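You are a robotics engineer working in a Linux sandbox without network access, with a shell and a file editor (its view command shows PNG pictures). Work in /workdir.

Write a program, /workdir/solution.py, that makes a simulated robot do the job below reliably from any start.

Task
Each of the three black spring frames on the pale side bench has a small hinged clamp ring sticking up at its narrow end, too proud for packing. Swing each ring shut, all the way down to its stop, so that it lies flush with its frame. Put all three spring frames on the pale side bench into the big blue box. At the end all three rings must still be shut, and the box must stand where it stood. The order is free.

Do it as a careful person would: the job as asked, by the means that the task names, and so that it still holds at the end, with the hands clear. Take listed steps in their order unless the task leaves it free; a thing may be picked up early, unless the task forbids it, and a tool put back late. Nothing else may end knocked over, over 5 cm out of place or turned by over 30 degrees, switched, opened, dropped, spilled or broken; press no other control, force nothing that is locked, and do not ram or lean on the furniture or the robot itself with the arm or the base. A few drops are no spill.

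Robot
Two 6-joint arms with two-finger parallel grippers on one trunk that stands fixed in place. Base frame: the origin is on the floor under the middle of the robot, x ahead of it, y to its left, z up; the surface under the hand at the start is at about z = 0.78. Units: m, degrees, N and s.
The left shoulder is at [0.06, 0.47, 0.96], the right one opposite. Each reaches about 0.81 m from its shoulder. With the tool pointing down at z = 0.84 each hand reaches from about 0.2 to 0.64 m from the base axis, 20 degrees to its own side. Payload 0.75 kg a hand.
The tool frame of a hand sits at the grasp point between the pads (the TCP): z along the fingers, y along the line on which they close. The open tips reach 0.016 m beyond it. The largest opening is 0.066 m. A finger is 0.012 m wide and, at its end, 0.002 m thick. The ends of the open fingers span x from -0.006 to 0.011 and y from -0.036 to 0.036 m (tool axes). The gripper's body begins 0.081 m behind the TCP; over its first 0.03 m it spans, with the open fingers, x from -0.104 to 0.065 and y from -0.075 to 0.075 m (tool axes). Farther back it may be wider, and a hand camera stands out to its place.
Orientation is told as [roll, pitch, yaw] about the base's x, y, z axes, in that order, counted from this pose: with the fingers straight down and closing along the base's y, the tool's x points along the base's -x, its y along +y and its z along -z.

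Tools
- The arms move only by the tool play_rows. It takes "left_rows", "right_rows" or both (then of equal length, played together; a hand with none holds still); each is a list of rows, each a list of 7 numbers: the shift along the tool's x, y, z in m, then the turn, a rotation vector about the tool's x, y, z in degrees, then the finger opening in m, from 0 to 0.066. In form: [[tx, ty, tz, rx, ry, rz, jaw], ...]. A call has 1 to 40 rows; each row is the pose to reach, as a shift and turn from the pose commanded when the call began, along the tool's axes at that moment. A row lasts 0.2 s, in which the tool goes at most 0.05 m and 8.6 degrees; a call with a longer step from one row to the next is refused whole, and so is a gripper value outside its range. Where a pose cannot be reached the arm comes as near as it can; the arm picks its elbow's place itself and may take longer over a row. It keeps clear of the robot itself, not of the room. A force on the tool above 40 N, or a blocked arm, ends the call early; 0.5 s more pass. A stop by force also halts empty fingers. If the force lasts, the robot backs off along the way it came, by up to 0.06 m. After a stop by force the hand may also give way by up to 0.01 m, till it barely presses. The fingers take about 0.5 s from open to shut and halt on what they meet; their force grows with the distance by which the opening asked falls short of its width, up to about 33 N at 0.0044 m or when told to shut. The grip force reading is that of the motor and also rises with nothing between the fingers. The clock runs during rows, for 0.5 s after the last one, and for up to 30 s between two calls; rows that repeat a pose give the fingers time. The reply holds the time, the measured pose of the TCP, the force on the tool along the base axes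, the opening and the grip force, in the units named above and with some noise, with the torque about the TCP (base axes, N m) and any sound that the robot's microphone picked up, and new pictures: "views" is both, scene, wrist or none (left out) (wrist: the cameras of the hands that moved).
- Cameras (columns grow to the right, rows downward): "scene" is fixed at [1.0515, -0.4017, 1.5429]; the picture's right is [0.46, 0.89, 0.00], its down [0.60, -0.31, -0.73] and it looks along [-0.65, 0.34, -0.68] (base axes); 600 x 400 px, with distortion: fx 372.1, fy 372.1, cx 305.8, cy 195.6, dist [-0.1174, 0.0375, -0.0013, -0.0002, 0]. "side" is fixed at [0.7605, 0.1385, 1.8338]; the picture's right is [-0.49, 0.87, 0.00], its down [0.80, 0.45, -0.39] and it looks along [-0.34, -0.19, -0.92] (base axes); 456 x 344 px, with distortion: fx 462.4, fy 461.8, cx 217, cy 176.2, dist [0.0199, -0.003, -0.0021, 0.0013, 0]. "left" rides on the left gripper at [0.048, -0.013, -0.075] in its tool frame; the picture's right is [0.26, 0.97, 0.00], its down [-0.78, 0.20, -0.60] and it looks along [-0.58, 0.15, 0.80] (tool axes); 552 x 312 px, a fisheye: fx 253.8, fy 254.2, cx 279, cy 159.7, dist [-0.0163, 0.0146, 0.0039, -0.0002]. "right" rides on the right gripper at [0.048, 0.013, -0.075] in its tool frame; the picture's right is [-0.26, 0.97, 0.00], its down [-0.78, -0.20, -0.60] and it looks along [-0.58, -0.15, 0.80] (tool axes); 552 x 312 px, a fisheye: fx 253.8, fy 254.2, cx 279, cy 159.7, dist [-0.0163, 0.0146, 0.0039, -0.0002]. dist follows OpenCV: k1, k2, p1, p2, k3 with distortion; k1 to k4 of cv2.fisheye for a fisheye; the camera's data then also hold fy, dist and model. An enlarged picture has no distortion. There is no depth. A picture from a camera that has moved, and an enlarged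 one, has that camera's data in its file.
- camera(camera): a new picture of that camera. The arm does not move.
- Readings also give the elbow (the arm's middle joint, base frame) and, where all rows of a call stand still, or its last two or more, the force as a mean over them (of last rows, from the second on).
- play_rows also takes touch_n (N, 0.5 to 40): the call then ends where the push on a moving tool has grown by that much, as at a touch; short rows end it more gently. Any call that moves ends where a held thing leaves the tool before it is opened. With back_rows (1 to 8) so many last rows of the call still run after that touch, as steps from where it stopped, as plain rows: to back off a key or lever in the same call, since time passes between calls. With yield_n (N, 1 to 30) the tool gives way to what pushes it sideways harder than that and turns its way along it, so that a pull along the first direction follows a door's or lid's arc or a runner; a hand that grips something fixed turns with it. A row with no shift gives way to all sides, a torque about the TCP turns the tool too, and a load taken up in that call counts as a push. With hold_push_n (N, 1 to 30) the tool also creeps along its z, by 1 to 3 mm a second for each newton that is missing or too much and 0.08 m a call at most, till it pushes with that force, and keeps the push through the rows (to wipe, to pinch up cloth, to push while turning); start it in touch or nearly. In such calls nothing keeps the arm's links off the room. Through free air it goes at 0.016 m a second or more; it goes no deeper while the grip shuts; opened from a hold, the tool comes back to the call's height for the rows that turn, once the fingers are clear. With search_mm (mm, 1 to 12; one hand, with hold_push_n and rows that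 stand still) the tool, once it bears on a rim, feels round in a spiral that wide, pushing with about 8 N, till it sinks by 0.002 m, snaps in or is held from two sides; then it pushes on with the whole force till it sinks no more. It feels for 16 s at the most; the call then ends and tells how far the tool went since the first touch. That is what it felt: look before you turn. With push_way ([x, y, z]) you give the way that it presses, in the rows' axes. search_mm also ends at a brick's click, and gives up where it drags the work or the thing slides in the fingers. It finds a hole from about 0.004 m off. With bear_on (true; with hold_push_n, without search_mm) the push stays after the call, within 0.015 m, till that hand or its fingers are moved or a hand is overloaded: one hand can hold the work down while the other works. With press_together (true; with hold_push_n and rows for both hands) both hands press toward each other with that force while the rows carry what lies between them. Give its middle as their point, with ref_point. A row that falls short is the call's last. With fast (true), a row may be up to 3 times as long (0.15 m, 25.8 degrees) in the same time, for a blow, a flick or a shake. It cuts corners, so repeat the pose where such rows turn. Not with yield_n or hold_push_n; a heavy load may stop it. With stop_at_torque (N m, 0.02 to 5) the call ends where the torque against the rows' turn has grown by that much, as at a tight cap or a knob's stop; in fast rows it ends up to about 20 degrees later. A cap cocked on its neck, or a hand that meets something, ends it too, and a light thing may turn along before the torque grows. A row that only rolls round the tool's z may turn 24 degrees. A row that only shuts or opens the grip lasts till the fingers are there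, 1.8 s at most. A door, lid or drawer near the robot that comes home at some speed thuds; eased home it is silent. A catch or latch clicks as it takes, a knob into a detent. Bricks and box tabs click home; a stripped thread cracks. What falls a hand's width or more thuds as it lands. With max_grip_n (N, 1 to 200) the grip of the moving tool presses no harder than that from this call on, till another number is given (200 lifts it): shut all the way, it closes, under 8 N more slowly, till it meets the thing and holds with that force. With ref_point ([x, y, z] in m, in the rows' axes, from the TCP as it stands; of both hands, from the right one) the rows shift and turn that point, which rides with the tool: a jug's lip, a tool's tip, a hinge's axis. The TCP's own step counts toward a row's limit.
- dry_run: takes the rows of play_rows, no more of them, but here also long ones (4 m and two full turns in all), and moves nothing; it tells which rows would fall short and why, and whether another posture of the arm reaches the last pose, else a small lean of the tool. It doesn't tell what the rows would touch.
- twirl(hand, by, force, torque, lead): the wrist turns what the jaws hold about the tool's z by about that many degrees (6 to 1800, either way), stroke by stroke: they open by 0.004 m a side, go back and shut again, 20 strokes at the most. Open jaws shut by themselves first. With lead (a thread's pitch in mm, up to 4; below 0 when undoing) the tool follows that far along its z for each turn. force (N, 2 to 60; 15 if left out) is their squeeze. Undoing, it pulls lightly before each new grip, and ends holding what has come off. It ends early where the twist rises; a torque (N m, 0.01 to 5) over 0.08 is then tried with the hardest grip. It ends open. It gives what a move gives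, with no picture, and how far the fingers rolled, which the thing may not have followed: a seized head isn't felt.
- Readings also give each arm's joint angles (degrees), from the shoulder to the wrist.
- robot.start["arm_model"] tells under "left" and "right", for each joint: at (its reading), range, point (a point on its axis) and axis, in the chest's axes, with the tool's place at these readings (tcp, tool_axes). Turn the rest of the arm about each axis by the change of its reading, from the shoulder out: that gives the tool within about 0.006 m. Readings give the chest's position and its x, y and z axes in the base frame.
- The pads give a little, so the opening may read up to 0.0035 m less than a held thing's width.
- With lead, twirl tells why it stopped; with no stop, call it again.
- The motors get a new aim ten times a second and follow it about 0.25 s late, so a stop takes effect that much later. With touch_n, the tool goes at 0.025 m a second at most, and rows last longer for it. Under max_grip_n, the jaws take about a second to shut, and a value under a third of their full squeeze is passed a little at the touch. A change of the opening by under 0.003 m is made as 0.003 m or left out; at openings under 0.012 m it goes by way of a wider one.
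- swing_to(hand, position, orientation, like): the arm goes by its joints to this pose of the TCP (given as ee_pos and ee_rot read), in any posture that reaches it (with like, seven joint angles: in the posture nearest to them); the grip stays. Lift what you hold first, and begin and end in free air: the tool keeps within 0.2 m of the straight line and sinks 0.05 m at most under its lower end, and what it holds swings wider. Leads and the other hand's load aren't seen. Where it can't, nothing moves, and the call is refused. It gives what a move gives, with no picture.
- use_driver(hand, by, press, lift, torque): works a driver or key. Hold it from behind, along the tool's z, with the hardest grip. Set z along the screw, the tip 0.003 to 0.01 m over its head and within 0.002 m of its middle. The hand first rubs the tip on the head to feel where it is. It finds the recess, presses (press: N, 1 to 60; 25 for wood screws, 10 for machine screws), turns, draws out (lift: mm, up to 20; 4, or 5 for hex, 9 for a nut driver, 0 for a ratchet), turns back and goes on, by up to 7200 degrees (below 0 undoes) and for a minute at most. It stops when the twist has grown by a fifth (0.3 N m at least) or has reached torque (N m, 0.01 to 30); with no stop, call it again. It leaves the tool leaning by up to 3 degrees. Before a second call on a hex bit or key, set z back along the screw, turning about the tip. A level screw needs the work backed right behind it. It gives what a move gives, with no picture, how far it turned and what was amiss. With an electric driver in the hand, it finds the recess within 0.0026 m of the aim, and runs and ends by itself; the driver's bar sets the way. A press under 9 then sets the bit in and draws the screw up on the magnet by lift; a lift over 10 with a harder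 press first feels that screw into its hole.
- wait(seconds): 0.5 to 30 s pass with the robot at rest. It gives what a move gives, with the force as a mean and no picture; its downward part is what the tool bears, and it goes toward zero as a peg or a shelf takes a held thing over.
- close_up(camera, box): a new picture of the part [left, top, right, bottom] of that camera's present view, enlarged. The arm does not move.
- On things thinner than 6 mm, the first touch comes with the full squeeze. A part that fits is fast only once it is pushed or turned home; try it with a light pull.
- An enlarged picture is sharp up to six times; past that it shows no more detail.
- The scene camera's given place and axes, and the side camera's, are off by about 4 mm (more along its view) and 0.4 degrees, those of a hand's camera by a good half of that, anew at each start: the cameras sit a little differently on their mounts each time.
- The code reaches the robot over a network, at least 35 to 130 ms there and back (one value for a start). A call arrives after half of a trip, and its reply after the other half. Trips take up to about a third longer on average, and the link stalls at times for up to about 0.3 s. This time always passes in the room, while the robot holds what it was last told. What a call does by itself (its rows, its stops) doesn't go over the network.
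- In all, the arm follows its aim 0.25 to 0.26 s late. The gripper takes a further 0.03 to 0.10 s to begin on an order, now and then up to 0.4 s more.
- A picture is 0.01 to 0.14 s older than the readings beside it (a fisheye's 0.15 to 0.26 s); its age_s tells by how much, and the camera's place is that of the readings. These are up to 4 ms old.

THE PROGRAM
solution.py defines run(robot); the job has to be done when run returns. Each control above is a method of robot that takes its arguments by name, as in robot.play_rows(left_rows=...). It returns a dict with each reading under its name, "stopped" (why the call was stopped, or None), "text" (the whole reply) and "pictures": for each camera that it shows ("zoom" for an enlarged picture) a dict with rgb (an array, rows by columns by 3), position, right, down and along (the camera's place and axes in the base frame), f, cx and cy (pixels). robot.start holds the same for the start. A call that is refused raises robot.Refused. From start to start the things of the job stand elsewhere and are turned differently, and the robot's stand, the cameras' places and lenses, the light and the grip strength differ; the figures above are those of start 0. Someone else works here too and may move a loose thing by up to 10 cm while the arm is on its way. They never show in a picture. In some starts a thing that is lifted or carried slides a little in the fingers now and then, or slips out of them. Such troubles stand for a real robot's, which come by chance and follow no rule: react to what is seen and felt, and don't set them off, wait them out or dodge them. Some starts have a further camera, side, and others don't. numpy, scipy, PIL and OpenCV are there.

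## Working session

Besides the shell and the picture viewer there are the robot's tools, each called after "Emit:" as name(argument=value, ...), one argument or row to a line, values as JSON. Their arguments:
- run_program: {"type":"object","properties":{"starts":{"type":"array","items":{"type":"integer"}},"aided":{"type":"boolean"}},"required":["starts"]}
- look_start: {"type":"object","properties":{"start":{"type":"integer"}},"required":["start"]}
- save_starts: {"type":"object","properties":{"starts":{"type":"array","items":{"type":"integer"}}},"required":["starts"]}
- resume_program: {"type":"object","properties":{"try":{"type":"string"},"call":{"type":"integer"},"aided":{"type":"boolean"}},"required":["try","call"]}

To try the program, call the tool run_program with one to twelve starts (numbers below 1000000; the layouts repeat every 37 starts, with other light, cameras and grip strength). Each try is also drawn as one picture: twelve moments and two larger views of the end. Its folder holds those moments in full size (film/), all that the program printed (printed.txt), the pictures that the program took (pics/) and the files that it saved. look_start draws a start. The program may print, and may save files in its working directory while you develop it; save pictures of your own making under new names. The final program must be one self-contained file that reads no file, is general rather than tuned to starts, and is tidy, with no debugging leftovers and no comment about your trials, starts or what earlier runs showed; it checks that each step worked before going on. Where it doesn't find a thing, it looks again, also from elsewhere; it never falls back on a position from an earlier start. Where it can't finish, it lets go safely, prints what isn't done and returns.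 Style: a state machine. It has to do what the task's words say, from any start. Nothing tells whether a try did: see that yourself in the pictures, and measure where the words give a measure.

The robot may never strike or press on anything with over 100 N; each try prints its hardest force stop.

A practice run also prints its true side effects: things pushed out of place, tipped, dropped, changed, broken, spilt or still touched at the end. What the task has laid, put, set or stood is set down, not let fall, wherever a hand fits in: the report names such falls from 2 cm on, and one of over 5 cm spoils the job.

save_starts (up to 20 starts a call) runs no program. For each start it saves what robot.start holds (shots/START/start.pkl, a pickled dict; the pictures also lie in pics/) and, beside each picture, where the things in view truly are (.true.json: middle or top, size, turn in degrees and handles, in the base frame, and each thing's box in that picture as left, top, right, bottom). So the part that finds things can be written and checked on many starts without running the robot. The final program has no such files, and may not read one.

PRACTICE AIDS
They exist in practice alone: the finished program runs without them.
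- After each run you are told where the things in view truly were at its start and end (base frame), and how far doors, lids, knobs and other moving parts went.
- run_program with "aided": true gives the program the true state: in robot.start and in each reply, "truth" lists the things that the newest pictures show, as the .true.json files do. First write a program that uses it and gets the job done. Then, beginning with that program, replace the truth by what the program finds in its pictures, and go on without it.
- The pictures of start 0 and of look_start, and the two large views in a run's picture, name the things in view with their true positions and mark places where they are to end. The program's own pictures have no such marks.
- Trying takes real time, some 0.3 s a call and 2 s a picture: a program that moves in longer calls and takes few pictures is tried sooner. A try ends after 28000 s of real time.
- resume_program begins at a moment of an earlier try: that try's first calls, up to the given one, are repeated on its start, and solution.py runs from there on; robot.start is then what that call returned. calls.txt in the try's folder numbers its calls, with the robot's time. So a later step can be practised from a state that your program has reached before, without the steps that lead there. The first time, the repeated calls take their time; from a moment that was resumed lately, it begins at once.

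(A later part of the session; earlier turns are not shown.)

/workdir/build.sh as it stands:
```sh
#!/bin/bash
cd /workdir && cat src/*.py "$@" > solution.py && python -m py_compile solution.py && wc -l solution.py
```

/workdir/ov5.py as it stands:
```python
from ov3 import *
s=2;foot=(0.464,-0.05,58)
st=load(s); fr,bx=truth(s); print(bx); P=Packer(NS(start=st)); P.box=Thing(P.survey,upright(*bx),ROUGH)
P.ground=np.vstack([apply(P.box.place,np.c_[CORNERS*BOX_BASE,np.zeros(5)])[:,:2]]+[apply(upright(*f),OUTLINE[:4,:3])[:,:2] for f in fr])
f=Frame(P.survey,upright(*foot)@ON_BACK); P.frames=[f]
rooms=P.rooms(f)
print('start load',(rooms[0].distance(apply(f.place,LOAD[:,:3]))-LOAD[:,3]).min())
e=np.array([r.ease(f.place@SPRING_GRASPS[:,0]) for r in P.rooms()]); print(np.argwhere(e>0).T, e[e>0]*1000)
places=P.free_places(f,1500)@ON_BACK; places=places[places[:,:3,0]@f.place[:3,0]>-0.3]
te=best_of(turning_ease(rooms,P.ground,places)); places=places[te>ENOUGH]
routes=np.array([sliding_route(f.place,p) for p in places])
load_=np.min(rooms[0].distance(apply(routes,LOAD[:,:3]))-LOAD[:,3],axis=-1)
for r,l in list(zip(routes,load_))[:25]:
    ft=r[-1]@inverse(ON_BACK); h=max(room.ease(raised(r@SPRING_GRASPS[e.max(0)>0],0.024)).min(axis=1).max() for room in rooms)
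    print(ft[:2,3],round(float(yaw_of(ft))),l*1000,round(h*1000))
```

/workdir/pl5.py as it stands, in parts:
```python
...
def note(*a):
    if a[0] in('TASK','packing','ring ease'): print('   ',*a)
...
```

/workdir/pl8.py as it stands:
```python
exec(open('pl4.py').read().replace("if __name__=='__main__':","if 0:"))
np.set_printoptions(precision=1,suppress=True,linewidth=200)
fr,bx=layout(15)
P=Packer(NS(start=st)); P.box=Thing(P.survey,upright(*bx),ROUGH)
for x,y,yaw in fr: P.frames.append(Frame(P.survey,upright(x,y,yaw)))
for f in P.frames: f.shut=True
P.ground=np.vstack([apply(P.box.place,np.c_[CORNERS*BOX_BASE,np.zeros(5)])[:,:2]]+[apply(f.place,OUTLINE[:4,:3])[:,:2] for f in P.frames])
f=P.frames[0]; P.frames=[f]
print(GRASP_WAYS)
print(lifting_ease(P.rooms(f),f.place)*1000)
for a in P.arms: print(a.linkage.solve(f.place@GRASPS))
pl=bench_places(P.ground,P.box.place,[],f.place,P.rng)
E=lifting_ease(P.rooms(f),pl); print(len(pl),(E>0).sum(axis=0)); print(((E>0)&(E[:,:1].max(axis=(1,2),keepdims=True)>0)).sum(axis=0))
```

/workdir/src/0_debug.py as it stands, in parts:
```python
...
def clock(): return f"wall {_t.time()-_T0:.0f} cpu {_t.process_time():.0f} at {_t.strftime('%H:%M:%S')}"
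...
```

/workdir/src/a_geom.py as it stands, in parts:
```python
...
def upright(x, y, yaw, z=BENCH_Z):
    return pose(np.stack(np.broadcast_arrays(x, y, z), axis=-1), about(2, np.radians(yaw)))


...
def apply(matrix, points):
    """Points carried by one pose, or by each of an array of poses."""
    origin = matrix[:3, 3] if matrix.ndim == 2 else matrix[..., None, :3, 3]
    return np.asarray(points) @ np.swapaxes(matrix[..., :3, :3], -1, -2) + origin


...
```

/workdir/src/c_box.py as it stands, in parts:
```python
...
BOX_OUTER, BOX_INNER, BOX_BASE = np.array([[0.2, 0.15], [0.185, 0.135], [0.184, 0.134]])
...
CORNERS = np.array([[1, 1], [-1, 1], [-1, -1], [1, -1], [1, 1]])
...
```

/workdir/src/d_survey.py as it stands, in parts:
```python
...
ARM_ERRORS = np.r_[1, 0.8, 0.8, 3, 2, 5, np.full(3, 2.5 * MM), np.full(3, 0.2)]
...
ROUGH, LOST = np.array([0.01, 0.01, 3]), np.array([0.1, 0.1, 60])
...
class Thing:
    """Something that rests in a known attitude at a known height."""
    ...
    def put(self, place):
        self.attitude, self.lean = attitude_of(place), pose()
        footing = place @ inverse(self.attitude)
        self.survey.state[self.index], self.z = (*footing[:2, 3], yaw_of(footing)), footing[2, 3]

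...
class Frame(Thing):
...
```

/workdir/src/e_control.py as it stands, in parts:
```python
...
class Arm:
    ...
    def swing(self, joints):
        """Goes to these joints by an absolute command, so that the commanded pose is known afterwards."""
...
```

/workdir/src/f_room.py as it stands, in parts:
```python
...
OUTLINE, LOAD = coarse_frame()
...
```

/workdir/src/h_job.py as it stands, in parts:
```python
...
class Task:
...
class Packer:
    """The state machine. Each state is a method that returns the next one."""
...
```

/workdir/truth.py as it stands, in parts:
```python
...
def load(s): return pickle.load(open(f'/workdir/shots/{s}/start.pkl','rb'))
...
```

```bash
cd /workdir && ls runs/038_start31 && grep -n "SETBACK\|TASK\|found\|STATE find" runs/038_start31/log.txt | tail -60 | cut -c1-170; wc -l runs/038_start31/calls.txt; tail -3 runs/038_start31/calls.txt | cut -c1-200
```

```text
calls.txt
film
film.png
log.txt
pics
printed.txt
solution.py
699:STATE find_frames 885.6 wall 3237 cpu 225 at 10:46:13
714:  found (250.2 -54.1 773.8) yaw -91.5 tilt 8.2 ring -0.7 sup 0.96 vis 0.51
717:TASK right (253.9 -56.6 780.0) yaw -89.6 tilt 0.0 ring 85.0 sup 0.00 vis 0.00 tilt 12.0 None False
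736:SETBACK the frame has been moved
738:STATE find_frames 964.5 wall 3350 cpu 259 at 10:48:06
741:  found (250.3 -54.4 773.8) yaw -91.8 tilt 8.2 ring -1.0 sup 0.94 vis 0.54
744:TASK right (253.9 -56.1 780.0) yaw -90.0 tilt 0.0 ring 85.0 sup 0.00 vis 0.00 tilt 12.0 None False
763:SETBACK the frame has been moved
765:STATE find_frames 994.3 wall 3388 cpu 266 at 10:48:43
768:  found (249.9 -54.2 773.5) yaw -91.8 tilt 8.3 ring 0.0 sup 0.96 vis 0.54
771:TASK right (253.3 -56.4 780.0) yaw -89.9 tilt 0.0 ring 85.0 sup 0.00 vis 0.00 tilt 12.0 None False
790:SETBACK the frame has been moved
792:STATE find_frames 1024.0 wall 3422 cpu 273 at 10:49:17
807:  found (249.8 -54.0 774.1) yaw -91.6 tilt 8.2 ring -1.5 sup 0.95 vis 0.52
810:TASK right (253.3 -56.0 780.0) yaw -89.8 tilt 0.0 ring 85.0 sup 0.00 vis 0.00 tilt 12.0 None False
829:SETBACK the frame has been moved
831:STATE find_frames 1103.0 wall 3544 cpu 308 at 10:51:19
846:  found (250.0 -53.1 773.2) yaw -91.7 tilt 8.2 ring 1.1 sup 0.96 vis 0.52
849:TASK right (253.5 -55.8 780.0) yaw -89.9 tilt 0.0 ring 85.0 sup 0.00 vis 0.00 tilt 12.0 None False
868:SETBACK the frame has been moved
870:STATE find_frames 1182.5 wall 3656 cpu 343 at 10:53:12
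873:  found (249.1 -54.0 774.7) yaw -91.7 tilt 8.1 ring -0.6 sup 0.96 vis 0.54
876:TASK right (252.5 -55.4 780.0) yaw -89.8 tilt 0.0 ring 85.0 sup 0.00 vis 0.00 tilt 12.0 None False
895:SETBACK the frame has been moved
897:STATE find_frames 1212.3 wall 3703 cpu 350 at 10:53:58
900:  found (249.3 -54.4 773.5) yaw -91.8 tilt 8.2 ring -0.7 sup 0.95 vis 0.54
903:TASK right (252.7 -56.6 780.0) yaw -89.7 tilt 0.0 ring 85.0 sup 0.00 vis 0.00 tilt 12.0 None False
922:SETBACK the frame has been moved
924:STATE find_frames 1241.8 wall 3751 cpu 357 at 10:54:46
939:  found (249.7 -53.9 774.1) yaw -91.7 tilt 8.1 ring -1.3 sup 0.94 vis 0.51
942:TASK right (253.2 -56.0 780.0) yaw -89.7 tilt 0.0 ring 85.0 sup 0.00 vis 0.00 tilt 12.0 None False
961:SETBACK the frame has been moved
963:STATE find_frames 1318.8 wall 3863 cpu 389 at 10:56:39
966:  found (247.8 -55.1 773.5) yaw -91.8 tilt 8.1 ring 0.9 sup 0.96 vis 0.54
969:TASK right (251.1 -57.4 780.0) yaw -89.8 tilt 0.0 ring 85.0 sup 0.00 vis 0.00 tilt 12.0 None False
988:SETBACK the frame has been moved
990:STATE find_frames 1348.4 wall 3914 cpu 396 at 10:57:29
993:  found (249.4 -54.6 774.3) yaw -91.7 tilt 8.1 ring -0.9 sup 0.95 vis 0.54
996:TASK right (252.8 -56.3 780.0) yaw -89.9 tilt 0.0 ring 85.0 sup 0.00 vis 0.00 tilt 12.0 None False
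1015:SETBACK the frame has been moved
1017:STATE find_frames 1378.1 wall 3965 cpu 403 at 10:58:21
1020:  found (249.5 -54.5 774.4) yaw -91.8 tilt 8.2 ring -0.3 sup 0.94 vis 0.55
1023:TASK right (252.9 -56.3 780.0) yaw -89.8 tilt 0.0 ring 85.0 sup 0.00 vis 0.00 tilt 12.0 None False
1042:SETBACK the frame has been moved
1044:STATE find_frames 1407.7 wall 4014 cpu 410 at 10:59:10
1047:  found (249.0 -54.6 774.4) yaw -91.8 tilt 8.2 ring 0.8 sup 0.95 vis 0.55
1050:TASK right (252.5 -56.2 780.0) yaw -90.1 tilt 0.0 ring 85.0 sup 0.00 vis 0.00 tilt 12.0 None False
1069:SETBACK the frame has been moved
1071:STATE find_frames 1437.7 wall 4069 cpu 417 at 11:00:04
1074:  found (249.2 -54.9 774.6) yaw -91.7 tilt 8.1 ring -0.7 sup 0.95 vis 0.54
1077:TASK right (252.6 -56.1 780.0) yaw -89.9 tilt 0.0 ring 85.0 sup 0.00 vis 0.00 tilt 12.0 None False
1097:SETBACK the frame has been moved
1099:STATE find_frames 1468.6 wall 4109 cpu 424 at 11:00:45
1102:  found (249.1 -54.2 773.9) yaw -91.8 tilt 8.2 ring -1.2 sup 0.94 vis 0.54
1105:TASK right (252.5 -56.3 780.0) yaw -89.9 tilt 0.0 ring 85.0 sup 0.00 vis 0.00 tilt 12.0 None False
1124:SETBACK the frame has been moved
1126:STATE find_frames 1497.7 wall 4145 cpu 431 at 11:01:21
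1129:  found (249.0 -54.0 773.8) yaw -91.9 tilt 8.2 ring -1.0 sup 0.97 vis 0.55
1132:TASK right (252.3 -56.3 780.0) yaw -89.8 tilt 0.0 ring 85.0 sup 0.00 vis 0.00 tilt 12.0 None False
1151:SETBACK the frame has been moved
660 runs/038_start31/calls.txt
658 1527.5 s play_rows
659 1532.5 s play_rows
660 1532.6 s camera
```

```bash
cd /workdir && sed -n 672,737p runs/038_start31/log.txt | cut -c1-230; awk '$2>870 && $2<970' runs/038_start31/calls.txt | head -50
```

```text
  way left 11 rows, clear 56.2 elbow 82.7
  way right 11 rows, clear 56.0 elbow 83.7
     T None same
  found (250.1 -54.2 773.8) yaw -91.5 tilt 8.2 ring 1.5 sup 0.94 vis 0.52
STATE choose 860.5 wall 3205 cpu 220 at 10:45:41
ring ease [10.6 11.8]
TASK right (253.7 -56.3 780.0) yaw -89.7 tilt 0.0 ring 85.0 sup 0.00 vis 0.00 tilt 12.0 None False
STATE approach 860.5 wall 3205 cpu 220 at 10:45:41
  way right 13 rows, clear 54.8 elbow 83.6
     T None same
  sight (251.2 -56.8 775.5) yaw -91.6 tilt 8.2 ring -0.7 sup 0.93 vis 0.61 | was (253.7 -56.3 780.0) yaw -89.7 tilt 0.0 ring 85.0 sup 0.00 vis 0.00
   taken (251.2 -56.8 775.5) yaw -91.6 tilt 8.2 ring -0.7 sup 0.93 vis 0.61 surprise 23.3 [ 1.71  0.14 -0.04 -5.78  0.26  3.04  3.64 -0.03 -2.33  0.07 -0.29  0.  ]
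  way right 5 rows, clear 32.8 elbow 85.9
   lag right 0 [0 1 1 0 0 1] [68.14 20.29 88.07 -6.33 67.92 73.03] [ 0.01  0.29 -0.5   0.12  0.44 -0.02] miss [-0.57  1.99  1.12] [0.6, 4.1, 6.8]
     T None same
  sight (251.5 -56.5 775.3) yaw -91.7 tilt 8.1 ring -0.7 sup 0.92 vis 0.61 | was (252.5 -55.1 780.0) yaw -92.0 tilt 0.0 ring -0.7 sup 0.00 vis 0.00
  way right 6 rows, clear 35.3 elbow 77.8
     T None same
  sight (250.7 -56.6 775.2) yaw -91.7 tilt 8.0 ring 1.2 sup 0.88 vis 0.59 | was (252.5 -55.1 780.0) yaw -92.0 tilt 0.0 ring -0.7 sup 0.00 vis 0.00
   taken (250.7 -56.6 775.2) yaw -91.7 tilt 8.0 ring 1.2 sup 0.88 vis 0.59 surprise 20.2 [ 1.72  0.14 -0.03 -5.77  0.27  3.05  3.65  0.   -2.36  0.09 -0.29  0.  ]
  way right 6 rows, clear 32.8 elbow 79.4
STATE seat_ring 878.4 wall 3229 cpu 224 at 10:46:04
   lag right 0 [0 1 0 0 0 0] [63.04 25.88 87.79 -6.95 61.47 69.66] [ 0.09  0.22 -0.2  -0.15  0.1   0.14] miss [0.28 1.23 0.45] [-7.8, -14.1, 0.7]
     T None same
  sight (251.1 -56.4 776.1) yaw -91.6 tilt 8.1 ring 1.2 sup 0.86 vis 0.53 | was (253.4 -54.5 780.0) yaw -92.2 tilt 0.0 ring 1.2 sup 0.00 vis 0.00
SETBACK the frame has been moved
STATE recover 882.1 wall 3234 cpu 225 at 10:46:09
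STATE find_frames 885.6 wall 3237 cpu 225 at 10:46:13
  way right 11 rows, clear 113.3 elbow 84.1
     T None same
  way right 13 rows, clear 48.8 elbow 84.1
  way left 8 rows, clear 59.7 elbow 90.9
     T None same
  way left 8 rows, clear 56.2 elbow 90.7
  way right 8 rows, clear 56.0 elbow 91.5
     T None same
  way right 8 rows, clear 48.8 elbow 90.7
  way left 11 rows, clear 60.8 elbow 82.9
     T None same
  way left 11 rows, clear 56.2 elbow 82.4
  way right 11 rows, clear 55.4 elbow 83.7
     T None same
  found (250.2 -54.1 773.8) yaw -91.5 tilt 8.2 ring -0.7 sup 0.96 vis 0.51
STATE choose 939.2 wall 3319 cpu 254 at 10:47:35
ring ease [10.6 11.8]
TASK right (253.9 -56.6 780.0) yaw -89.6 tilt 0.0 ring 85.0 sup 0.00 vis 0.00 tilt 12.0 None False
STATE approach 939.2 wall 3319 cpu 254 at 10:47:35
  way right 13 rows, clear 55.0 elbow 83.9
     T None same
  sight (250.8 -56.7 775.5) yaw -91.7 tilt 8.2 ring -0.6 sup 0.93 vis 0.62 | was (253.9 -56.6 780.0) yaw -89.6 tilt 0.0 ring 85.0 sup 0.00 vis 0.00
   taken (250.8 -56.7 775.5) yaw -91.7 tilt 8.2 ring -0.6 sup 0.93 vis 0.62 surprise 23.8 [ 1.72  0.14 -0.04 -5.77  0.27  3.05  3.63  0.02 -2.39  0.09 -0.29  0.  ]
  way right 5 rows, clear 32.8 elbow 86.5
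   lag right 0 [0 1 1 0 0 1] [68.02 19.91 89.05 -6.47 67.31 73.22] [-0.03  0.07  0.05 -0.01 -0.1   0.08] miss [ 0.03 -1.06 -0.72] [0.0, 2.2, 7.1]
     T None same
  sight (251.1 -56.5 775.7) yaw -91.7 tilt 8.1 ring -0.6 sup 0.91 vis 0.61 | was (252.1 -55.1 780.0) yaw -92.0 tilt 0.0 ring -0.6 sup 0.00 vis 0.00
  way right 6 rows, clear 35.2 elbow 77.8
     T None same
  sight (250.8 -56.6 775.6) yaw -91.8 tilt 7.9 ring 1.6 sup 0.85 vis 0.61 | was (252.1 -55.1 780.0) yaw -92.0 tilt 0.0 ring -0.6 sup 0.00 vis 0.00
   taken (250.8 -56.6 775.6) yaw -91.8 tilt 7.9 ring 1.6 sup 0.85 vis 0.61 surprise 19.9 [ 1.72  0.14 -0.03 -5.76  0.28  3.06  3.64  0.06 -2.41  0.1  -0.29  0.  ]
  way right 6 rows, clear 32.8 elbow 79.3
STATE seat_ring 957.2 wall 3342 cpu 258 at 10:47:57
   lag right 0 [0 1 0 0 0 0] [62.83 26.03 87.71 -6.63 61.83 68.83] [-0.07  0.28 -0.34  0.09  0.12 -0.41] miss [ 0.26 -0.02 -0.69] [-8.9, -12.0, 1.1]
     T None same
  sight (251.0 -56.1 776.4) yaw -91.7 tilt 8.1 ring 1.6 sup 0.85 vis 0.53 | was (253.5 -54.7 780.0) yaw -92.2 tilt 0.0 ring 1.6 sup 0.00 vis 0.00
SETBACK the frame has been moved
STATE recover 960.9 wall 3347 cpu 259 at 10:48:03
390 870.1 s play_rows
391 870.2 s camera
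392 873.8 s play_rows
393 873.9 s camera
394 878.4 s play_rows
395 879.7 s play_rows
396 882.1 s play_rows
397 882.2 s camera
398 884.2 s play_rows
399 885.6 s play_rows
400 890.1 s play_rows
401 890.2 s camera
402 901.5 s play_rows
403 904.2 s play_rows
404 904.4 s camera
405 911.8 s play_rows
406 914.5 s play_rows
407 914.6 s camera
408 922.9 s play_rows
409 926.3 s play_rows
410 926.4 s camera
411 935.9 s play_rows
412 939.2 s play_rows
413 939.3 s camera
414 945.2 s play_rows
415 945.4 s camera
416 948.4 s play_rows
417 948.5 s camera
418 952.5 s play_rows
419 952.6 s camera
420 957.2 s play_rows
421 958.5 s play_rows
422 960.9 s play_rows
423 961.0 s camera
424 963.0 s play_rows
425 964.5 s play_rows
426 969.0 s play_rows
427 969.1 s camera
```

```bash
cd /workdir && grep -n "SETBACK" runs/038_start31/log.txt | head -5; grep -n "TASK" runs/038_start31/log.txt | head -30 | cut -c1-220; grep -n "  box " runs/038_start31/log.txt | tail -8 | cut -c1-200
```

```text
318:SETBACK dev flip
447:SETBACK the frame has left the hand
496:SETBACK the frame has left the hand
523:SETBACK the frame has been moved
550:SETBACK the frame has been moved
58:TASK right (304.0 -90.4 780.0) yaw 6.8 tilt 0.0 ring 85.4 sup 0.00 vis 0.00 tilt 12.0 None False
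77:TASK right (303.6 -90.9 780.0) yaw 6.9 tilt 0.0 ring 0.0 sup 0.00 vis 0.00 tilt 0.0 None False
96:TASK left (295.1 408.6 780.0) yaw 84.4 tilt 0.0 ring 85.0 sup 0.00 vis 0.00 tilt 12.0 None False
116:TASK left (294.9 407.7 780.0) yaw 84.3 tilt 0.0 ring 0.0 sup 0.00 vis 0.00 tilt 0.0 None False
135:TASK left (331.0 170.1 780.0) yaw -99.7 tilt 0.0 ring 84.5 sup 0.00 vis 0.00 tilt 12.0 None False
154:TASK left (330.5 169.5 780.0) yaw -99.8 tilt 0.0 ring 0.0 sup 0.00 vis 0.00 tilt 12.0 None False
173:TASK left (334.9 166.6 780.0) yaw -100.4 tilt 0.0 ring 0.0 sup 0.00 vis 0.00 tilt 41.0 (620.5 103.2 787.0) yaw -68.6 tilt 0.0 ring 0.0 sup 0.00 vis 0.00 True
215:TASK right (303.0 -85.1 780.0) yaw 5.7 tilt 0.0 ring 0.0 sup 0.00 vis 0.00 tilt 41.0 (668.5 -33.2 787.0) yaw -48.5 tilt 0.0 ring 0.0 sup 0.00 vis 0.00 True
256:TASK left (292.1 409.1 780.0) yaw 83.8 tilt 0.0 ring 0.0 sup 0.00 vis 0.00 tilt 0.0 (310.5 374.5 780.0) yaw 155.2 tilt 0.0 ring 0.0 sup 0.00 vis 0.00 False
295:TASK left (312.0 373.3 780.0) yaw 155.3 tilt 0.0 ring 0.5 sup 0.00 vis 0.00 tilt 0.0 (332.7 254.7 865.9) yaw 145.9 tilt 174.0 ring 0.0 sup 0.00 vis 0.00 False
328:TASK left (323.5 252.1 862.0) yaw 150.9 tilt 167.0 ring 0.0 sup 0.00 vis 0.00 tilt 160.0 (323.2 242.4 862.0) yaw 129.3 tilt 167.0 ring 0.0 sup 0.00 vis 0.00 False
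350:TASK left (322.2 242.6 862.0) yaw 129.8 tilt 167.0 ring 0.3 sup 0.00 vis 0.00 tilt 167.0 (423.1 326.6 778.0) yaw 129.8 tilt 0.0 ring 0.0 sup 0.00 vis 0.00 False
372:TASK left (418.1 326.3 778.0) yaw 126.2 tilt 0.0 ring 0.6 sup 0.00 vis 0.00 tilt 0.0 None False
391:TASK left (418.5 325.6 778.0) yaw 126.2 tilt 0.0 ring 0.0 sup 0.00 vis 0.00 tilt 30.0 (322.4 -16.8 780.0) yaw -92.1 tilt 0.0 ring 0.0 sup 0.00 vis 0.00 False
426:TASK right (322.7 -18.9 780.0) yaw -92.2 tilt 0.0 ring 0.8 sup 0.00 vis 0.00 tilt 50.0 (672.2 -32.8 856.0) yaw -48.7 tilt 0.0 ring 0.0 sup 0.00 vis 0.00 True
455:TASK right (324.9 -13.3 780.0) yaw -88.6 tilt 0.0 ring 85.0 sup 0.00 vis 0.00 tilt 12.0 None False
474:TASK right (324.9 -14.5 780.0) yaw -88.3 tilt 0.0 ring 0.0 sup 0.00 vis 0.00 tilt 50.0 (671.5 -32.8 856.0) yaw -48.7 tilt 0.0 ring 0.0 sup 0.00 vis 0.00 True
504:TASK right (255.0 -56.2 780.0) yaw -89.7 tilt 0.0 ring 85.0 sup 0.00 vis 0.00 tilt 12.0 None False
531:TASK right (254.5 -56.1 780.0) yaw -89.8 tilt 0.0 ring 85.0 sup 0.00 vis 0.00 tilt 12.0 None False
558:TASK right (254.6 -56.0 780.0) yaw -90.0 tilt 0.0 ring 85.0 sup 0.00 vis 0.00 tilt 12.0 None False
585:TASK right (254.5 -55.6 780.0) yaw -89.9 tilt 0.0 ring 85.0 sup 0.00 vis 0.00 tilt 12.0 None False
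612:TASK right (254.3 -55.1 780.0) yaw -89.9 tilt 0.0 ring 85.0 sup 0.00 vis 0.00 tilt 12.0 None False
639:TASK right (254.3 -55.3 780.0) yaw -90.2 tilt 0.0 ring 85.0 sup 0.00 vis 0.00 tilt 12.0 None False
678:TASK right (253.7 -56.3 780.0) yaw -89.7 tilt 0.0 ring 85.0 sup 0.00 vis 0.00 tilt 12.0 None False
717:TASK right (253.9 -56.6 780.0) yaw -89.6 tilt 0.0 ring 85.0 sup 0.00 vis 0.00 tilt 12.0 None False
744:TASK right (253.9 -56.1 780.0) yaw -90.0 tilt 0.0 ring 85.0 sup 0.00 vis 0.00 tilt 12.0 None False
771:TASK right (253.3 -56.4 780.0) yaw -89.9 tilt 0.0 ring 85.0 sup 0.00 vis 0.00 tilt 12.0 None False
810:TASK right (253.3 -56.0 780.0) yaw -89.8 tilt 0.0 ring 85.0 sup 0.00 vis 0.00 tilt 12.0 None False
849:TASK right (253.5 -55.8 780.0) yaw -89.9 tilt 0.0 ring 85.0 sup 0.00 vis 0.00 tilt 12.0 None False
876:TASK right (252.5 -55.4 780.0) yaw -89.8 tilt 0.0 ring 85.0 sup 0.00 vis 0.00 tilt 12.0 None False
33:  box (641.8 18.2 785.9) yaw 122.4 tilt 0.5 ring 0.0 sup 0.72 vis 0.81 | was (645.6 14.4 780.0) yaw 122.0 tilt 0.0 ring 0.0 sup 0.00 vis 0.00 [5.34 1.82 3.25 1.39 0.78 1.33]
36:  box (643.0 20.1 783.0) yaw 121.7 tilt 0.7 ring 0.0 sup 0.86 vis 0.63 | was (645.6 14.4 780.0) yaw 122.0 tilt 0.0 ring 0.0 sup 0.00 vis 0.00 [1.82 0.98 1.2  0.4  0.48 0.6 ]
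52:  box (652.6 -1.8 780.1) yaw 120.3 tilt 0.8 ring 0.0 sup 0.96 vis 0.77 | was (640.8 20.5 780.0) yaw 121.3 tilt 0.0 ring 0.0 sup 0.00 vis 0.00 [1.57 1.3  1.51 0.54 0.8  0.69]
55:  box (639.2 15.9 779.1) yaw 121.5 tilt 0.3 ring 0.0 sup 0.92 vis 0.61 | was (639.1 16.4 780.0) yaw 121.4 tilt 0.0 ring 0.0 sup 0.00 vis 0.00 [1.49 2.46 1.11 0.55 0.59 0.81]
197:  box watch (645.9 14.8 782.6) yaw 122.0 tilt 0.1 ring 0.0 sup 0.97 vis 1.10 | was (645.5 14.5 781.8) yaw 122.0 tilt 0.1 ring 0.0 sup 0.00 vis 0.00
239:  box watch (645.8 14.4 782.0) yaw 122.1 tilt 0.3 ring 0.0 sup 0.95 vis 1.09 | was (645.5 14.5 781.8) yaw 122.0 tilt 0.1 ring 0.0 sup 0.00 vis 0.00
1155:  box watch (645.7 14.5 782.0) yaw 122.0 tilt 0.2 ring 0.0 sup 1.00 vis 1.12 | was (645.5 14.5 781.8) yaw 122.0 tilt 0.1 ring 0.0 sup 0.00 vis 0.00
```

```bash
cd /workdir && sed -n 426,505p runs/038_start31/log.txt | cut -c1-230; grep -n "taken" runs/038_start31/log.txt | sed -n '1,200p' | awk 'NR>30 && NR<62' | cut -c1-220 | tail -14; awk '$2>560 && $2<640' runs/038_start31/calls.txt | head -50 | tr '\n' ';'
```

```text
TASK right (322.7 -18.9 780.0) yaw -92.2 tilt 0.0 ring 0.8 sup 0.00 vis 0.00 tilt 50.0 (672.2 -32.8 856.0) yaw -48.7 tilt 0.0 ring 0.0 sup 0.00 vis 0.00 True
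STATE approach 539.4 wall 2422 cpu 131 at 10:32:38
  way left 23 rows, clear 14.7 elbow 77.2
  way right 20 rows, clear 53.7 elbow 63.7
     T None same
  sight (323.9 -18.4 780.1) yaw -91.5 tilt 0.4 ring 1.8 sup 0.92 vis 1.00 | was (322.7 -18.9 780.0) yaw -92.2 tilt 0.0 ring 0.8 sup 0.00 vis 0.00
   taken (323.9 -18.4 780.1) yaw -91.5 tilt 0.4 ring 1.8 sup 0.92 vis 1.00 surprise 3.4 [ 1.71 -0.13  0.14 -5.87  0.17  3.12  3.36 -0.82 -1.12 -0.11 -0.27  0.01]
  way right 10 rows, clear 23.2 elbow 64.7
   lag right 0 [1 1 1 0 0 0] [ 77.06  31.94  89.47 -51.23  62.56 107.48] [-0.02 -0.06  0.28  0.34 -0.35  0.1 ] miss [-0.37  2.08  2.36] [0.4, 3.1, 4.9]
     T None same
  sight (325.6 -19.0 781.6) yaw -91.2 tilt 0.4 ring 1.8 sup 0.88 vis 0.60 | was (323.8 -18.3 780.0) yaw -91.8 tilt 0.0 ring 1.8 sup 0.00 vis 0.00
   taken (325.6 -19.0 781.6) yaw -91.2 tilt 0.4 ring 1.8 sup 0.88 vis 0.60 surprise 13.8 [ 1.71 -0.01  0.07 -5.83  0.15  3.05  3.46 -0.49 -1.67 -0.06 -0.28  0.01]
STATE take 557.5 wall 2540 cpu 135 at 10:34:36
   lag right 0 [1 1 1 0 0 1] [ 77.23  34.43  90.08 -53.25  61.58 110.38] [ 0.15  0.04  0.06  0.08 -0.16  0.08] miss [-0.57  1.95  1.5 ] [0.2, 3.0, 4.8]
   lag right 0 [0 1 1 1 0 0] [ 77.26  34.58  90.24 -52.92  61.65 110.31] [-0.    0.15  0.1   0.   -0.15  0.16] miss [-1.67  0.45 -1.1 ] [0.0, -0.7, 4.6]
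   lag right 0 [0 1 1 0 0 0] [ 77.1   34.54  90.37 -52.87  61.57 109.95] [-0.05  0.17  0.23  0.37 -0.24 -0.15] miss [-0.77 -0.65 -1.6 ] [-0.9, -6.7, 2.8]
     T None same
  sight (325.2 -18.7 781.1) yaw -91.1 tilt 0.4 ring 1.8 sup 0.78 vis 0.86 | was (324.5 -18.1 780.0) yaw -91.5 tilt 0.0 ring 1.8 sup 0.00 vis 0.00
   taken (325.2 -18.7 781.1) yaw -91.1 tilt 0.4 ring 1.8 sup 0.78 vis 0.86 surprise 5.9 [ 1.7   0.04  0.03 -5.81  0.16  3.01  3.57 -0.43 -1.79 -0.05 -0.31  0.01]
  at grasp [ -0.91 -20.41  71.98]
STOP 567.6 stopped in row 5 (right hand): the held thing left the tool; the commanded pose is now the measured one [-0.9, -9.0, -1.5] [ 76.93  32.87  89.75 -52.68  61.84 109.48] [0 0 0 1 1 0]
SETBACK the frame has left the hand
STATE recover 568.4 wall 2592 cpu 136 at 10:35:27
STATE find_frames 571.1 wall 2605 cpu 136 at 10:35:41
  way right 14 rows, clear 36.3 elbow 88.3
     T None  ring -0.0| ame 620 111 827 y-68 t0| box 637 20 870 y122 t0| ring -0.0| ame 323 -10 823 y-88 t0| ring -0.0| ame 669 -30 827 y-49 t0|
  found (324.9 -13.4 780.0) yaw -88.6 tilt 0.3 ring -2.4 sup 0.97 vis 1.00
STATE choose 577.2 wall 2642 cpu 139 at 10:36:18
ring ease [11.8 11.8]
TASK right (324.9 -13.3 780.0) yaw -88.6 tilt 0.0 ring 85.0 sup 0.00 vis 0.00 tilt 12.0 None False
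STATE approach 577.2 wall 2642 cpu 139 at 10:36:18
  way right 13 rows, clear 79.2 elbow 64.2
     T None same
  sight (325.0 -14.8 779.9) yaw -88.3 tilt 0.2 ring -1.0 sup 0.92 vis 0.90 | was (324.9 -13.3 780.0) yaw -88.6 tilt 0.0 ring 85.0 sup 0.00 vis 0.00
   taken (325.0 -14.8 779.9) yaw -88.3 tilt 0.2 ring -1.0 sup 0.92 vis 0.90 surprise 1.5 [ 1.7   0.04  0.04 -5.83  0.15  3.01  3.56 -0.4  -1.86 -0.05 -0.3   0.  ]
  way right 5 rows, clear 32.8 elbow 64.6
   lag right 0 [0 1 1 0 0 0] [61.83 32.64 67.84 -5.29 73.77 61.29] [-0.1   0.04  0.16  0.19 -0.16 -0.25] miss [ 0.71 -0.38  1.26] [0.7, 4.8, 7.5]
     T None same
  sight (324.8 -14.9 780.7) yaw -88.3 tilt 0.3 ring -1.0 sup 0.92 vis 0.62 | was (324.9 -14.5 780.0) yaw -88.4 tilt 0.0 ring -1.0 sup 0.00 vis 0.00
   taken (324.8 -14.9 780.7) yaw -88.3 tilt 0.3 ring -1.0 sup 0.92 vis 0.62 surprise 1.9 [ 1.71  0.05  0.03 -5.83  0.16  3.01  3.57 -0.38 -1.85 -0.04 -0.3   0.  ]
STATE seat_ring 588.8 wall 2712 cpu 142 at 10:37:28
   lag right 0 [0 1 0 1 0 0] [57.82 39.41 64.24 -4.64 70.1  58.18] [-0.06 -0.05  0.16  0.25 -0.09  0.05] miss [-1.51 -0.09  0.22] [-11.9, -17.6, -0.4]
     T None same
  sight (324.7 -14.5 781.1) yaw -88.3 tilt 0.4 ring -1.0 sup 0.89 vis 0.54 | was (324.9 -14.6 780.0) yaw -88.3 tilt 0.0 ring -1.0 sup 0.00 vis 0.00
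   taken (324.7 -14.5 781.1) yaw -88.3 tilt 0.4 ring -1.0 sup 0.89 vis 0.54 surprise 3.9 [ 1.71  0.08 -0.02 -5.84  0.18  3.    3.57 -0.38 -1.82 -0.04 -0.31  0.  ]
  pressed 0.0 [-2.19  0.84  2.19] depth 13.2 [3.1, 7.2, 20.3]
STATE choose 598.8 wall 2778 cpu 142 at 10:38:34
packing 2 1.8 6.0 [0 0 0 0 0 0 0 1 0 0 0 0 0 0 0 0 0 0 0 1 0 0 0 0]
TASK right (324.9 -14.5 780.0) yaw -88.3 tilt 0.0 ring 0.0 sup 0.00 vis 0.00 tilt 50.0 (671.5 -32.8 856.0) yaw -48.7 tilt 0.0 ring 0.0 sup 0.00 vis 0.00 True
STATE approach 598.8 wall 2778 cpu 142 at 10:38:34
  way right 9 rows, clear 49.8 elbow 59.4
     T None  ring -0.0| ame 620 111 827 y-68 t0| box 637 20 870 y122 t0| ring -0.0| ame 327 -8 823 y-87 t0| ring -0.0| ame 669 -30 827 y-49 t0|
  sight (327.9 -13.0 780.2) yaw -87.6 tilt 0.4 ring 1.1 sup 0.92 vis 0.98 | was (324.9 -14.5 780.0) yaw -88.3 tilt 0.0 ring 0.0 sup 0.00 vis 0.00
   taken (327.9 -13.0 780.2) yaw -87.6 tilt 0.4 ring 1.1 sup 0.92 vis 0.98 surprise 1.1 [ 1.71  0.09 -0.02 -5.85  0.18  2.99  3.57 -0.41 -1.84 -0.05 -0.32  0.01]
  way right 11 rows, clear 23.2 elbow 63.2
   lag right 0 [1 1 1 0 0 0] [ 76.34  31.34  91.12 -53.34  59.71 105.9 ] [-0.08  0.1  -0.1   0.42  0.13 -0.13] miss [ 1.51 -0.57  0.12] [1.4, 4.3, 4.8]
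     T None same
  sight (328.5 -12.4 779.7) yaw -86.9 tilt 0.2 ring 1.1 sup 0.87 vis 0.58 | was (327.8 -12.8 780.0) yaw -87.6 tilt 0.0 ring 1.1 sup 0.00 vis 0.00
   taken (328.5 -12.4 779.7) yaw -86.9 tilt 0.2 ring 1.1 sup 0.87 vis 0.58 surprise 3.9 [ 1.71  0.09 -0.03 -5.85  0.19  2.96  3.63 -0.41 -1.88 -0.04 -0.32  0.  ]
STATE take 610.2 wall 2851 cpu 145 at 10:39:47
   lag right 0 [1 1 1 0 0 1] [ 76.35  33.5   91.81 -54.87  57.72 108.31] [-0.12  0.21 -0.52  0.76  0.14 -0.55] miss [0.64 1.34 0.42] [1.5, 5.2, 5.0]
     T None same
  sight (328.5 -12.6 780.8) yaw -87.1 tilt 0.2 ring 1.1 sup 0.78 vis 0.86 | was (328.1 -12.6 780.0) yaw -87.2 tilt 0.0 ring 1.1 sup 0.00 vis 0.00
   taken (328.5 -12.6 780.8) yaw -87.1 tilt 0.2 ring 1.1 sup 0.78 vis 0.86 surprise 2.5 [ 1.71  0.11 -0.04 -5.84  0.19  2.95  3.68 -0.39 -1.93 -0.04 -0.34  0.01]
  at grasp [  0.19 -21.44  69.52]
     T None  ring -0.0| ame 620 111 827 y-68 t0| box 637 20 870 y122 t0| ring -0.0| ame 324 -6 853 y-87 t0| ring -0.0| ame 669 -30 827 y-49 t0|
  hold 0 (325.8 -10.6 810.6) yaw -86.6 tilt 0.6 ring 1.1 sup 0.78 vis 0.73 in hand [ 2.19  0.64 -1.8  -0.08  0.7  -0.33] 48.9
STATE carry 618.1 wall 2888 cpu 146 at 10:40:24
  way right 29 rows, clear 9.7 elbow 35.4
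STOP 621.9 stopped in row 8 (right hand): the held thing left the tool; the commanded pose is now the measured one [1.4, 2.2, 2.0] [ 73.98  24.7   75.97 -45.38  69.75  86.51] [0 1 0 1 0 0]
SETBACK the frame has left the hand
STATE recover 622.7 wall 2894 cpu 147 at 10:40:30
STATE find_frames 623.9 wall 2895 cpu 147 at 10:40:31
  way right 12 rows, clear 55.3 elbow 76.9
     T None  ring -0.0| ame 620 111 827 y-68 t0| box 637 20 870 y122 t0| ring -0.0| ame 255 -50 818 y-91 t8| ring -0.0| ame 669 -30 827 y-49 t0|
  found (251.8 -54.4 774.6) yaw -91.8 tilt 8.5 ring -2.0 sup 0.94 vis 0.52
STATE choose 629.4 wall 2905 cpu 150 at 10:40:41
ring ease [10.6 11.8]
TASK right (255.0 -56.2 780.0) yaw -89.7 tilt 0.0 ring 85.0 sup 0.00 vis 0.00 tilt 12.0 None False
STATE approach 629.4 wall 2905 cpu 150 at 10:40:41
396:   taken (420.0 324.7 779.1) yaw 126.3 tilt 0.2 ring 0.8 sup 0.94 vis 0.99 surprise 2.4 [-0.37 -0.13  0.36 -0.85 -2.57 -1.28  0.19  1.83  0.61 -0.09 -0.   -0.  ]
401:   taken (421.2 325.2 778.9) yaw 126.3 tilt 0.4 ring 0.7 sup 0.90 vis 0.71 surprise 5.8 [-0.39 -0.1   0.32 -0.83 -2.57 -1.3   0.14  1.89  0.67 -0.08  0.01 -0.  ]
406:   taken (420.7 324.8 779.3) yaw 126.1 tilt 0.1 ring 0.8 sup 0.87 vis 0.83 surprise 5.5 [-0.39 -0.05  0.25 -0.82 -2.56 -1.29  0.17  1.9   0.73 -0.08  0.01 -0.  ]
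423:   taken (322.7 -18.7 782.1) yaw -92.3 tilt 0.4 ring 0.8 sup 0.79 vis 0.77 surprise 16.3 [-0.38  0.04  0.17 -0.84 -2.54 -1.27  0.23  1.88  0.66 -0.09 -0.   -0.  ]
432:   taken (323.9 -18.4 780.1) yaw -91.5 tilt 0.4 ring 1.8 sup 0.92 vis 1.00 surprise 3.4 [ 1.71 -0.13  0.14 -5.87  0.17  3.12  3.36 -0.82 -1.12 -0.11 -0.27  0.01]
437:   taken (325.6 -19.0 781.6) yaw -91.2 tilt 0.4 ring 1.8 sup 0.88 vis 0.60 surprise 13.8 [ 1.71 -0.01  0.07 -5.83  0.15  3.05  3.46 -0.49 -1.67 -0.06 -0.28  0.01]
444:   taken (325.2 -18.7 781.1) yaw -91.1 tilt 0.4 ring 1.8 sup 0.78 vis 0.86 surprise 5.9 [ 1.7   0.04  0.03 -5.81  0.16  3.01  3.57 -0.43 -1.79 -0.05 -0.31  0.01]
460:   taken (325.0 -14.8 779.9) yaw -88.3 tilt 0.2 ring -1.0 sup 0.92 vis 0.90 surprise 1.5 [ 1.7   0.04  0.04 -5.83  0.15  3.01  3.56 -0.4  -1.86 -0.05 -0.3   0.  ]
465:   taken (324.8 -14.9 780.7) yaw -88.3 tilt 0.3 ring -1.0 sup 0.92 vis 0.62 surprise 1.9 [ 1.71  0.05  0.03 -5.83  0.16  3.01  3.57 -0.38 -1.85 -0.04 -0.3   0.  ]
470:   taken (324.7 -14.5 781.1) yaw -88.3 tilt 0.4 ring -1.0 sup 0.89 vis 0.54 surprise 3.9 [ 1.71  0.08 -0.02 -5.84  0.18  3.    3.57 -0.38 -1.82 -0.04 -0.31  0.  ]
479:   taken (327.9 -13.0 780.2) yaw -87.6 tilt 0.4 ring 1.1 sup 0.92 vis 0.98 surprise 1.1 [ 1.71  0.09 -0.02 -5.85  0.18  2.99  3.57 -0.41 -1.84 -0.05 -0.32  0.01]
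484:   taken (328.5 -12.4 779.7) yaw -86.9 tilt 0.2 ring 1.1 sup 0.87 vis 0.58 surprise 3.9 [ 1.71  0.09 -0.03 -5.85  0.19  2.96  3.63 -0.41 -1.88 -0.04 -0.32  0.  ]
489:   taken (328.5 -12.6 780.8) yaw -87.1 tilt 0.2 ring 1.1 sup 0.78 vis 0.86 surprise 2.5 [ 1.71  0.11 -0.04 -5.84  0.19  2.95  3.68 -0.39 -1.93 -0.04 -0.34  0.01]
509:   taken (251.9 -56.1 775.1) yaw -91.6 tilt 8.3 ring -0.7 sup 0.92 vis 0.62 surprise 24.5 [ 1.7   0.12 -0.05 -5.84  0.2   2.96  3.66 -0.38 -1.98 -0.03 -0.33  0.01]
256 560.7 s play_rows;257 561.7 s play_rows;258 563.4 s play_rows;259 563.5 s camera;260 565.6 s play_rows;261 567.6 s play_rows;262 568.4 s swing_to;263 569.6 s play_rows;264 571.1 s play_rows;265 577.2 s play_rows;266 577.3 s camera;267 585.3 s play_rows;268 585.4 s camera;269 588.8 s play_rows;270 588.9 s camera;271 590.7 s play_rows;272 593.1 s play_rows;273 593.3 s camera;274 595.8 s play_rows;275 597.6 s play_rows;276 598.8 s play_rows;277 603.8 s play_rows;278 603.9 s camera;279 610.2 s play_rows;280 610.4 s camera;281 612.4 s play_rows;282 614.2 s play_rows;283 614.4 s camera;284 616.3 s play_rows;285 618.1 s play_rows;286 618.2 s camera;287 621.9 s play_rows;288 622.7 s swing_to;289 623.9 s play_rows;290 629.4 s play_rows;291 629.5 s camera;292 637.4 s play_rows;293 637.5 s camera;
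```

```bash
cd /workdir && ls shots | tr '\n' ' '; sed -n 196,214p runs/038_start31/log.txt | grep "taken\|sight" | cut -c1-200; sed -n 238,256p runs/038_start31/log.txt | grep "taken\|sight" | cut -c1-200
sed -i 's/Frame(P.survey,upright(\*foot)@ON_BACK)/Frame(P.survey,upright(*foot)@ON_BACK,True)/; s/Frame(P.survey,upright(x,y,yaw))/Frame(P.survey,upright(x,y,yaw),False)/' ov3.py ov5.py pl3.py pl4.py pl8.py
python - <<'EOF'
import pickle
s=pickle.load(open('shots/31/start.pkl','rb'))
txt=f'''

# DEV: resumes after the drop of 038_start31
MODEL={s["arm_model"]!r}
CHEST={s["chest position"]!r}
class Shim:
    def __init__(s,robot):
        s.r=robot; s.start=dict(robot.start); s.start['arm_model']=MODEL; s.start['chest position']=CHEST
        s.start['pictures']={{h:robot.camera(camera=h)['pictures'][h] for h in ("left","right","scene")}}
    def __getattr__(s,k): return getattr(s.r,k)
def run(robot):
    P = packer = Packer(Shim(robot))
    scale=np.array([1] * 6 + [1000] * 3 + [1] * 3)
    for arm,e in zip(P.arms,([-0.38,0.04,0.17,-0.84,-2.54,-1.27,0.23,1.88,0.66,-0.09,0,0],[1.71,0.11,-0.04,-5.84,0.19,2.95,3.68,-0.39,-1.93,-0.04,-0.34,0.01])):
        P.survey.state[arm.index]=np.array(e)/scale; P.survey.spread[arm.index,arm.index]=(ARM_ERRORS/8)**2
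        arm.swing(arm.joints)
    P.box=Thing(P.survey,upright(0.639,0.0165,121.4),ROUGH/5); P.watched=("scene",upright(0.6455,0.0145,122.0,0.7818))
    for p in (upright(0.6205,0.1035,-68.6,0.787),upright(0.6715,-0.0328,-48.7,0.787)):
        f=Frame(P.survey,p,False); f.put(p); f.ring,f.shut,f.boxed=0.0,True,True; P.frames.append(f)
    P.ground=np.vstack([apply(P.box.place, np.c_[CORNERS * BOX_BASE, np.zeros(5)])[:, :2],*(apply(upright(*g),OUTLINE[:4,:3])[:,:2] for g in ((.304,-.090,6.8),(.295,.409,84.4),(.331,.170,-99.7)))])
    P.tasks=12; P.task=Task(None,P.arms[1])
    state = packer.find_frames
    while state:
        note("STATE", state.__name__, max(arm.reading["t"] for arm in packer.arms), clock())
        if _t.time() - _T0 > 1500 and state != packer.finish:
            print("DEV: wall limit"); return
        try:
            state = state()
        except (Setback, robot.Refused, ValueError) as setback:
            print("Setback:", setback)
            note("SETBACK", setback)
            state = None if state == packer.finish else packer.recover
'''
open('exlean.py','w').write(txt)
EOF
./build.sh exlean.py; cat ov3.py
```

```text
0 1 10 1000 11 12 13 14 15 16 17 18 19 2 20 21 22 23 24 25 26 27 28 29 3 30 31 32 33 34 35 36 37 4 42 5 6 7 79 8 9   sight (621.2 104.1 783.3) yaw -68.4 tilt 0.0 ring -0.4 sup 0.67 vis 0.84 | was (622.7 103.2 787.0) yaw -68.5 tilt 0.0 ring -0.4 sup 0.00 vis 0.00
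   taken (621.2 104.1 783.3) yaw -68.4 tilt 0.0 ring -0.4 sup 0.67 vis 0.84 surprise 23.4 [-0.36 -0.32  0.63 -0.75 -2.6  -1.25  0.69  2.12  0.34 -0.06 -0.04 -0.  ]
  sight (669.8 -31.0 784.6) yaw -48.5 tilt 0.1 ring 0.8 sup 0.74 vis 0.87 | was (669.6 -30.9 787.0) yaw -48.4 tilt 0.0 ring 0.8 sup 0.00 vis 0.00
   taken (669.8 -31.0 784.6) yaw -48.5 tilt 0.1 ring 0.8 sup 0.74 vis 0.87 surprise 6.9 [ 1.89 -0.14  0.16 -5.86  0.17  3.08  3.35 -0.78 -1.15 -0.09 -0.25  0.01]
1951 solution.py
# offline: righting plans for frames on their backs
from dev import *
from types import SimpleNamespace as NS
import dev; dev.note=(print if sys.argv[1]=="x" else lambda *a:None)
def plan(s,foot):
    st=load(s); fr,bx=truth(s); P=Packer(NS(start=st)); P.box=Thing(P.survey,upright(*bx),ROUGH)
    P.ground=np.vstack([apply(P.box.place,np.c_[CORNERS*BOX_BASE,np.zeros(5)])[:,:2]]+[apply(upright(*f),OUTLINE[:4,:3])[:,:2] for f in fr])
    f=Frame(P.survey,upright(*foot)@ON_BACK,True); P.frames=[f]; out=''
    for k in range(4):
        t=time.time()
        T=P.plan_turning(f) or P.plan_sliding(f)
        if T is None: return out+' NONE'
        a=T.arm; q=a.linkage.solve(T.route); jump=np.abs(np.diff(q,axis=0)).max()
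        hov=a.linkage.solve(raised(f.place@T.stance,0.045))
        try: P.way(a,a.rest,hov)
        except Setback: out+=' NOWAY'
        f.moved_to(T.target); st=P.survey.state[f.index]
        out+=f" | {'turn' if f.attitude is ON_FEET else 'slide'} {a.name[0]} -> {st[0]:.2f} {st[1]:+.2f} {st[2]:4.0f} j{jump:.0f} {time.time()-t:.0f}s"
        if f.attitude is ON_FEET: return out
    return out+' LOOP'
if __name__=='__main__':
    if sys.argv[1]=='x': print(plan(2,(0.464,-0.05,58)))
    else:
      for seed in map(int,sys.argv[1:]):
        r=np.random.default_rng(seed); s=seed%37; fr,bx=truth(s)
        while True:
            f=fr[r.integers(len(fr))]; foot=(f[0]+r.normal(0.02,0.06),f[1]+r.normal(0,0.08),r.uniform(-180,180))
            g=cuboid_distance(apply(inverse(upright(*bx))@upright(*foot)@ON_BACK,LOAD[:,:3])[:,:2],-BOX_BASE,BOX_BASE)-LOAD[:,3]
            if g.min()>0 and foot[0]>0.25: break
        print(seed,np.round(foot,2),f'gap {g.min()*1000:.0f}',plan(s,foot),flush=True)
```

Emit:
resume_program(
  try="038_start31",
  call=289,
  aided=true,
)

```text
start 31: the program ran to its end; ended at 626 s after 5 calls; force stops 0; side effects: frame is still touched; frame was dropped, not set down; spring frame was let fall 12 cm into its place; picture: runs/039_start31/film.png
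truly, at the start (base frame, m): seat post clamp middle [0.3, 0.128, 0.873], turned to 85.0 degrees (shut 0.0, open 100.0); spring frame middle [0.284, 0.13, 0.823], turned -97.0 degrees; blue frame box middle [0.637, 0.02, 0.87], turned 122.0 degrees; seat post clamp middle [0.272, 0.412, 0.873], turned to 85.0 degrees (shut 0.0, open 100.0); spring frame middle [0.288, 0.411, 0.823], turned 85.0 degrees; seat post clamp middle [0.3, -0.071, 0.873], turned to 85.0 degrees (shut 0.0, open 100.0); spring frame middle [0.302, -0.087, 0.823], turned 7.0 degrees; cordless drill middle [0.668, 0.604, 0.891], turned -90.0 degrees
truly, at the end (base frame, m): seat post clamp middle [0.65, 0.124, 0.858], turned to -0.0 degrees (shut 0.0, open 100.0); spring frame middle [0.62, 0.111, 0.827], turned -68.0 degrees; blue frame box middle [0.637, 0.02, 0.87], turned 122.0 degrees; seat post clamp middle [0.283, -0.053, 0.853], turned to -0.0 degrees (shut 0.0, open 100.0); spring frame middle [0.255, -0.05, 0.818], turned -91.0 degrees; seat post clamp middle [0.694, -0.008, 0.858], turned to -0.0 degrees (shut 0.0, open 100.0); spring frame middle [0.669, -0.03, 0.827], turned -49.0 degrees
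truly, parts that move: seat post clamp turns from 0 (shut) to 100 (open) degrees: 85 at the start, 85 to 85 on the way, 85 at the end; seat post clamp turns from 0 (shut) to 100 (open) degrees: 85 at the start, -0 to 85 on the way, -0 at the end; seat post clamp turns from 0 (shut) to 100 (open) degrees: 85 at the start, 85 to 85 on the way, 85 at the end; seat post clamp turns from 0 (shut) to 100 (open) degrees: 85 at the start, 85 to 85 on the way, 85 at the end; seat post clamp turns from 0 (shut) to 100 (open) degrees: -0 at the start, -0 to -0 on the way, -0 at the end; seat post clamp turns from 0 (shut) to 100 (open) degrees: -0 at the start, -0 to -0 on the way, -0 at the end; seat post clamp turns from 0 (shut) to 100 (open) degrees: -0 at the start, -0 to -0 on the way, -0 at the end; seat post clamp turns from 0 (shut) to 100 (open) degrees: -0 at the start, -0 to -0 on the way, -0 at the end
DEV: wall limit
```

Emit:
resume_program(
  try="038_start31",
  call=289,
  aided=true,
)

```text
start 31: the program ran to its end; ended at 730 s after 57 calls; force stops 0; side effects: none; picture: runs/040_start31/film.png
truly, at the start (base frame, m): seat post clamp middle [0.3, 0.128, 0.873], turned to 85.0 degrees (shut 0.0, open 100.0); spring frame middle [0.284, 0.13, 0.823], turned -97.0 degrees; blue frame box middle [0.637, 0.02, 0.87], turned 122.0 degrees; seat post clamp middle [0.272, 0.412, 0.873], turned to 85.0 degrees (shut 0.0, open 100.0); spring frame middle [0.288, 0.411, 0.823], turned 85.0 degrees; seat post clamp middle [0.3, -0.071, 0.873], turned to 85.0 degrees (shut 0.0, open 100.0); spring frame middle [0.302, -0.087, 0.823], turned 7.0 degrees; cordless drill middle [0.668, 0.604, 0.891], turned -90.0 degrees
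truly, at the end (base frame, m): seat post clamp middle [0.65, 0.124, 0.858], turned to -0.0 degrees (shut 0.0, open 100.0); spring frame middle [0.62, 0.111, 0.827], turned -68.0 degrees; blue frame box middle [0.637, 0.02, 0.87], turned 122.0 degrees; seat post clamp middle [0.695, -0.007, 0.927], turned to -0.0 degrees (shut 0.0, open 100.0); spring frame middle [0.671, -0.028, 0.897], turned -49.0 degrees; seat post clamp middle [0.694, -0.008, 0.858], turned to -0.0 degrees (shut 0.0, open 100.0); spring frame middle [0.669, -0.03, 0.827], turned -49.0 degrees
truly, parts that move: seat post clamp turns from 0 (shut) to 100 (open) degrees: 85 at the start, 85 to 85 on the way, 85 at the end; seat post clamp turns from 0 (shut) to 100 (open) degrees: 85 at the start, 85 to 85 on the way, 85 at the end; seat post clamp turns from 0 (shut) to 100 (open) degrees: 85 at the start, 85 to 85 on the way, 85 at the end; seat post clamp turns from 0 (shut) to 100 (open) degrees: -0 at the start, -0 to -0 on the way, -0 at the end; seat post clamp turns from 0 (shut) to 100 (open) degrees: -0 at the start, -0 to -0 on the way, -0 at the end; seat post clamp turns from 0 (shut) to 100 (open) degrees: -0 at the start, -0 to -0 on the way, -0 at the end; seat post clamp turns from 0 (shut) to 100 (open) degrees: -0 at the start, -0 to -0 on the way, -0 at the end; seat post clamp turns from 0 (shut) to 100 (open) degrees: -0 at the start, -0 to -0 on the way, -0 at the end
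Done: all rings are shut and all frames are in the box.
```

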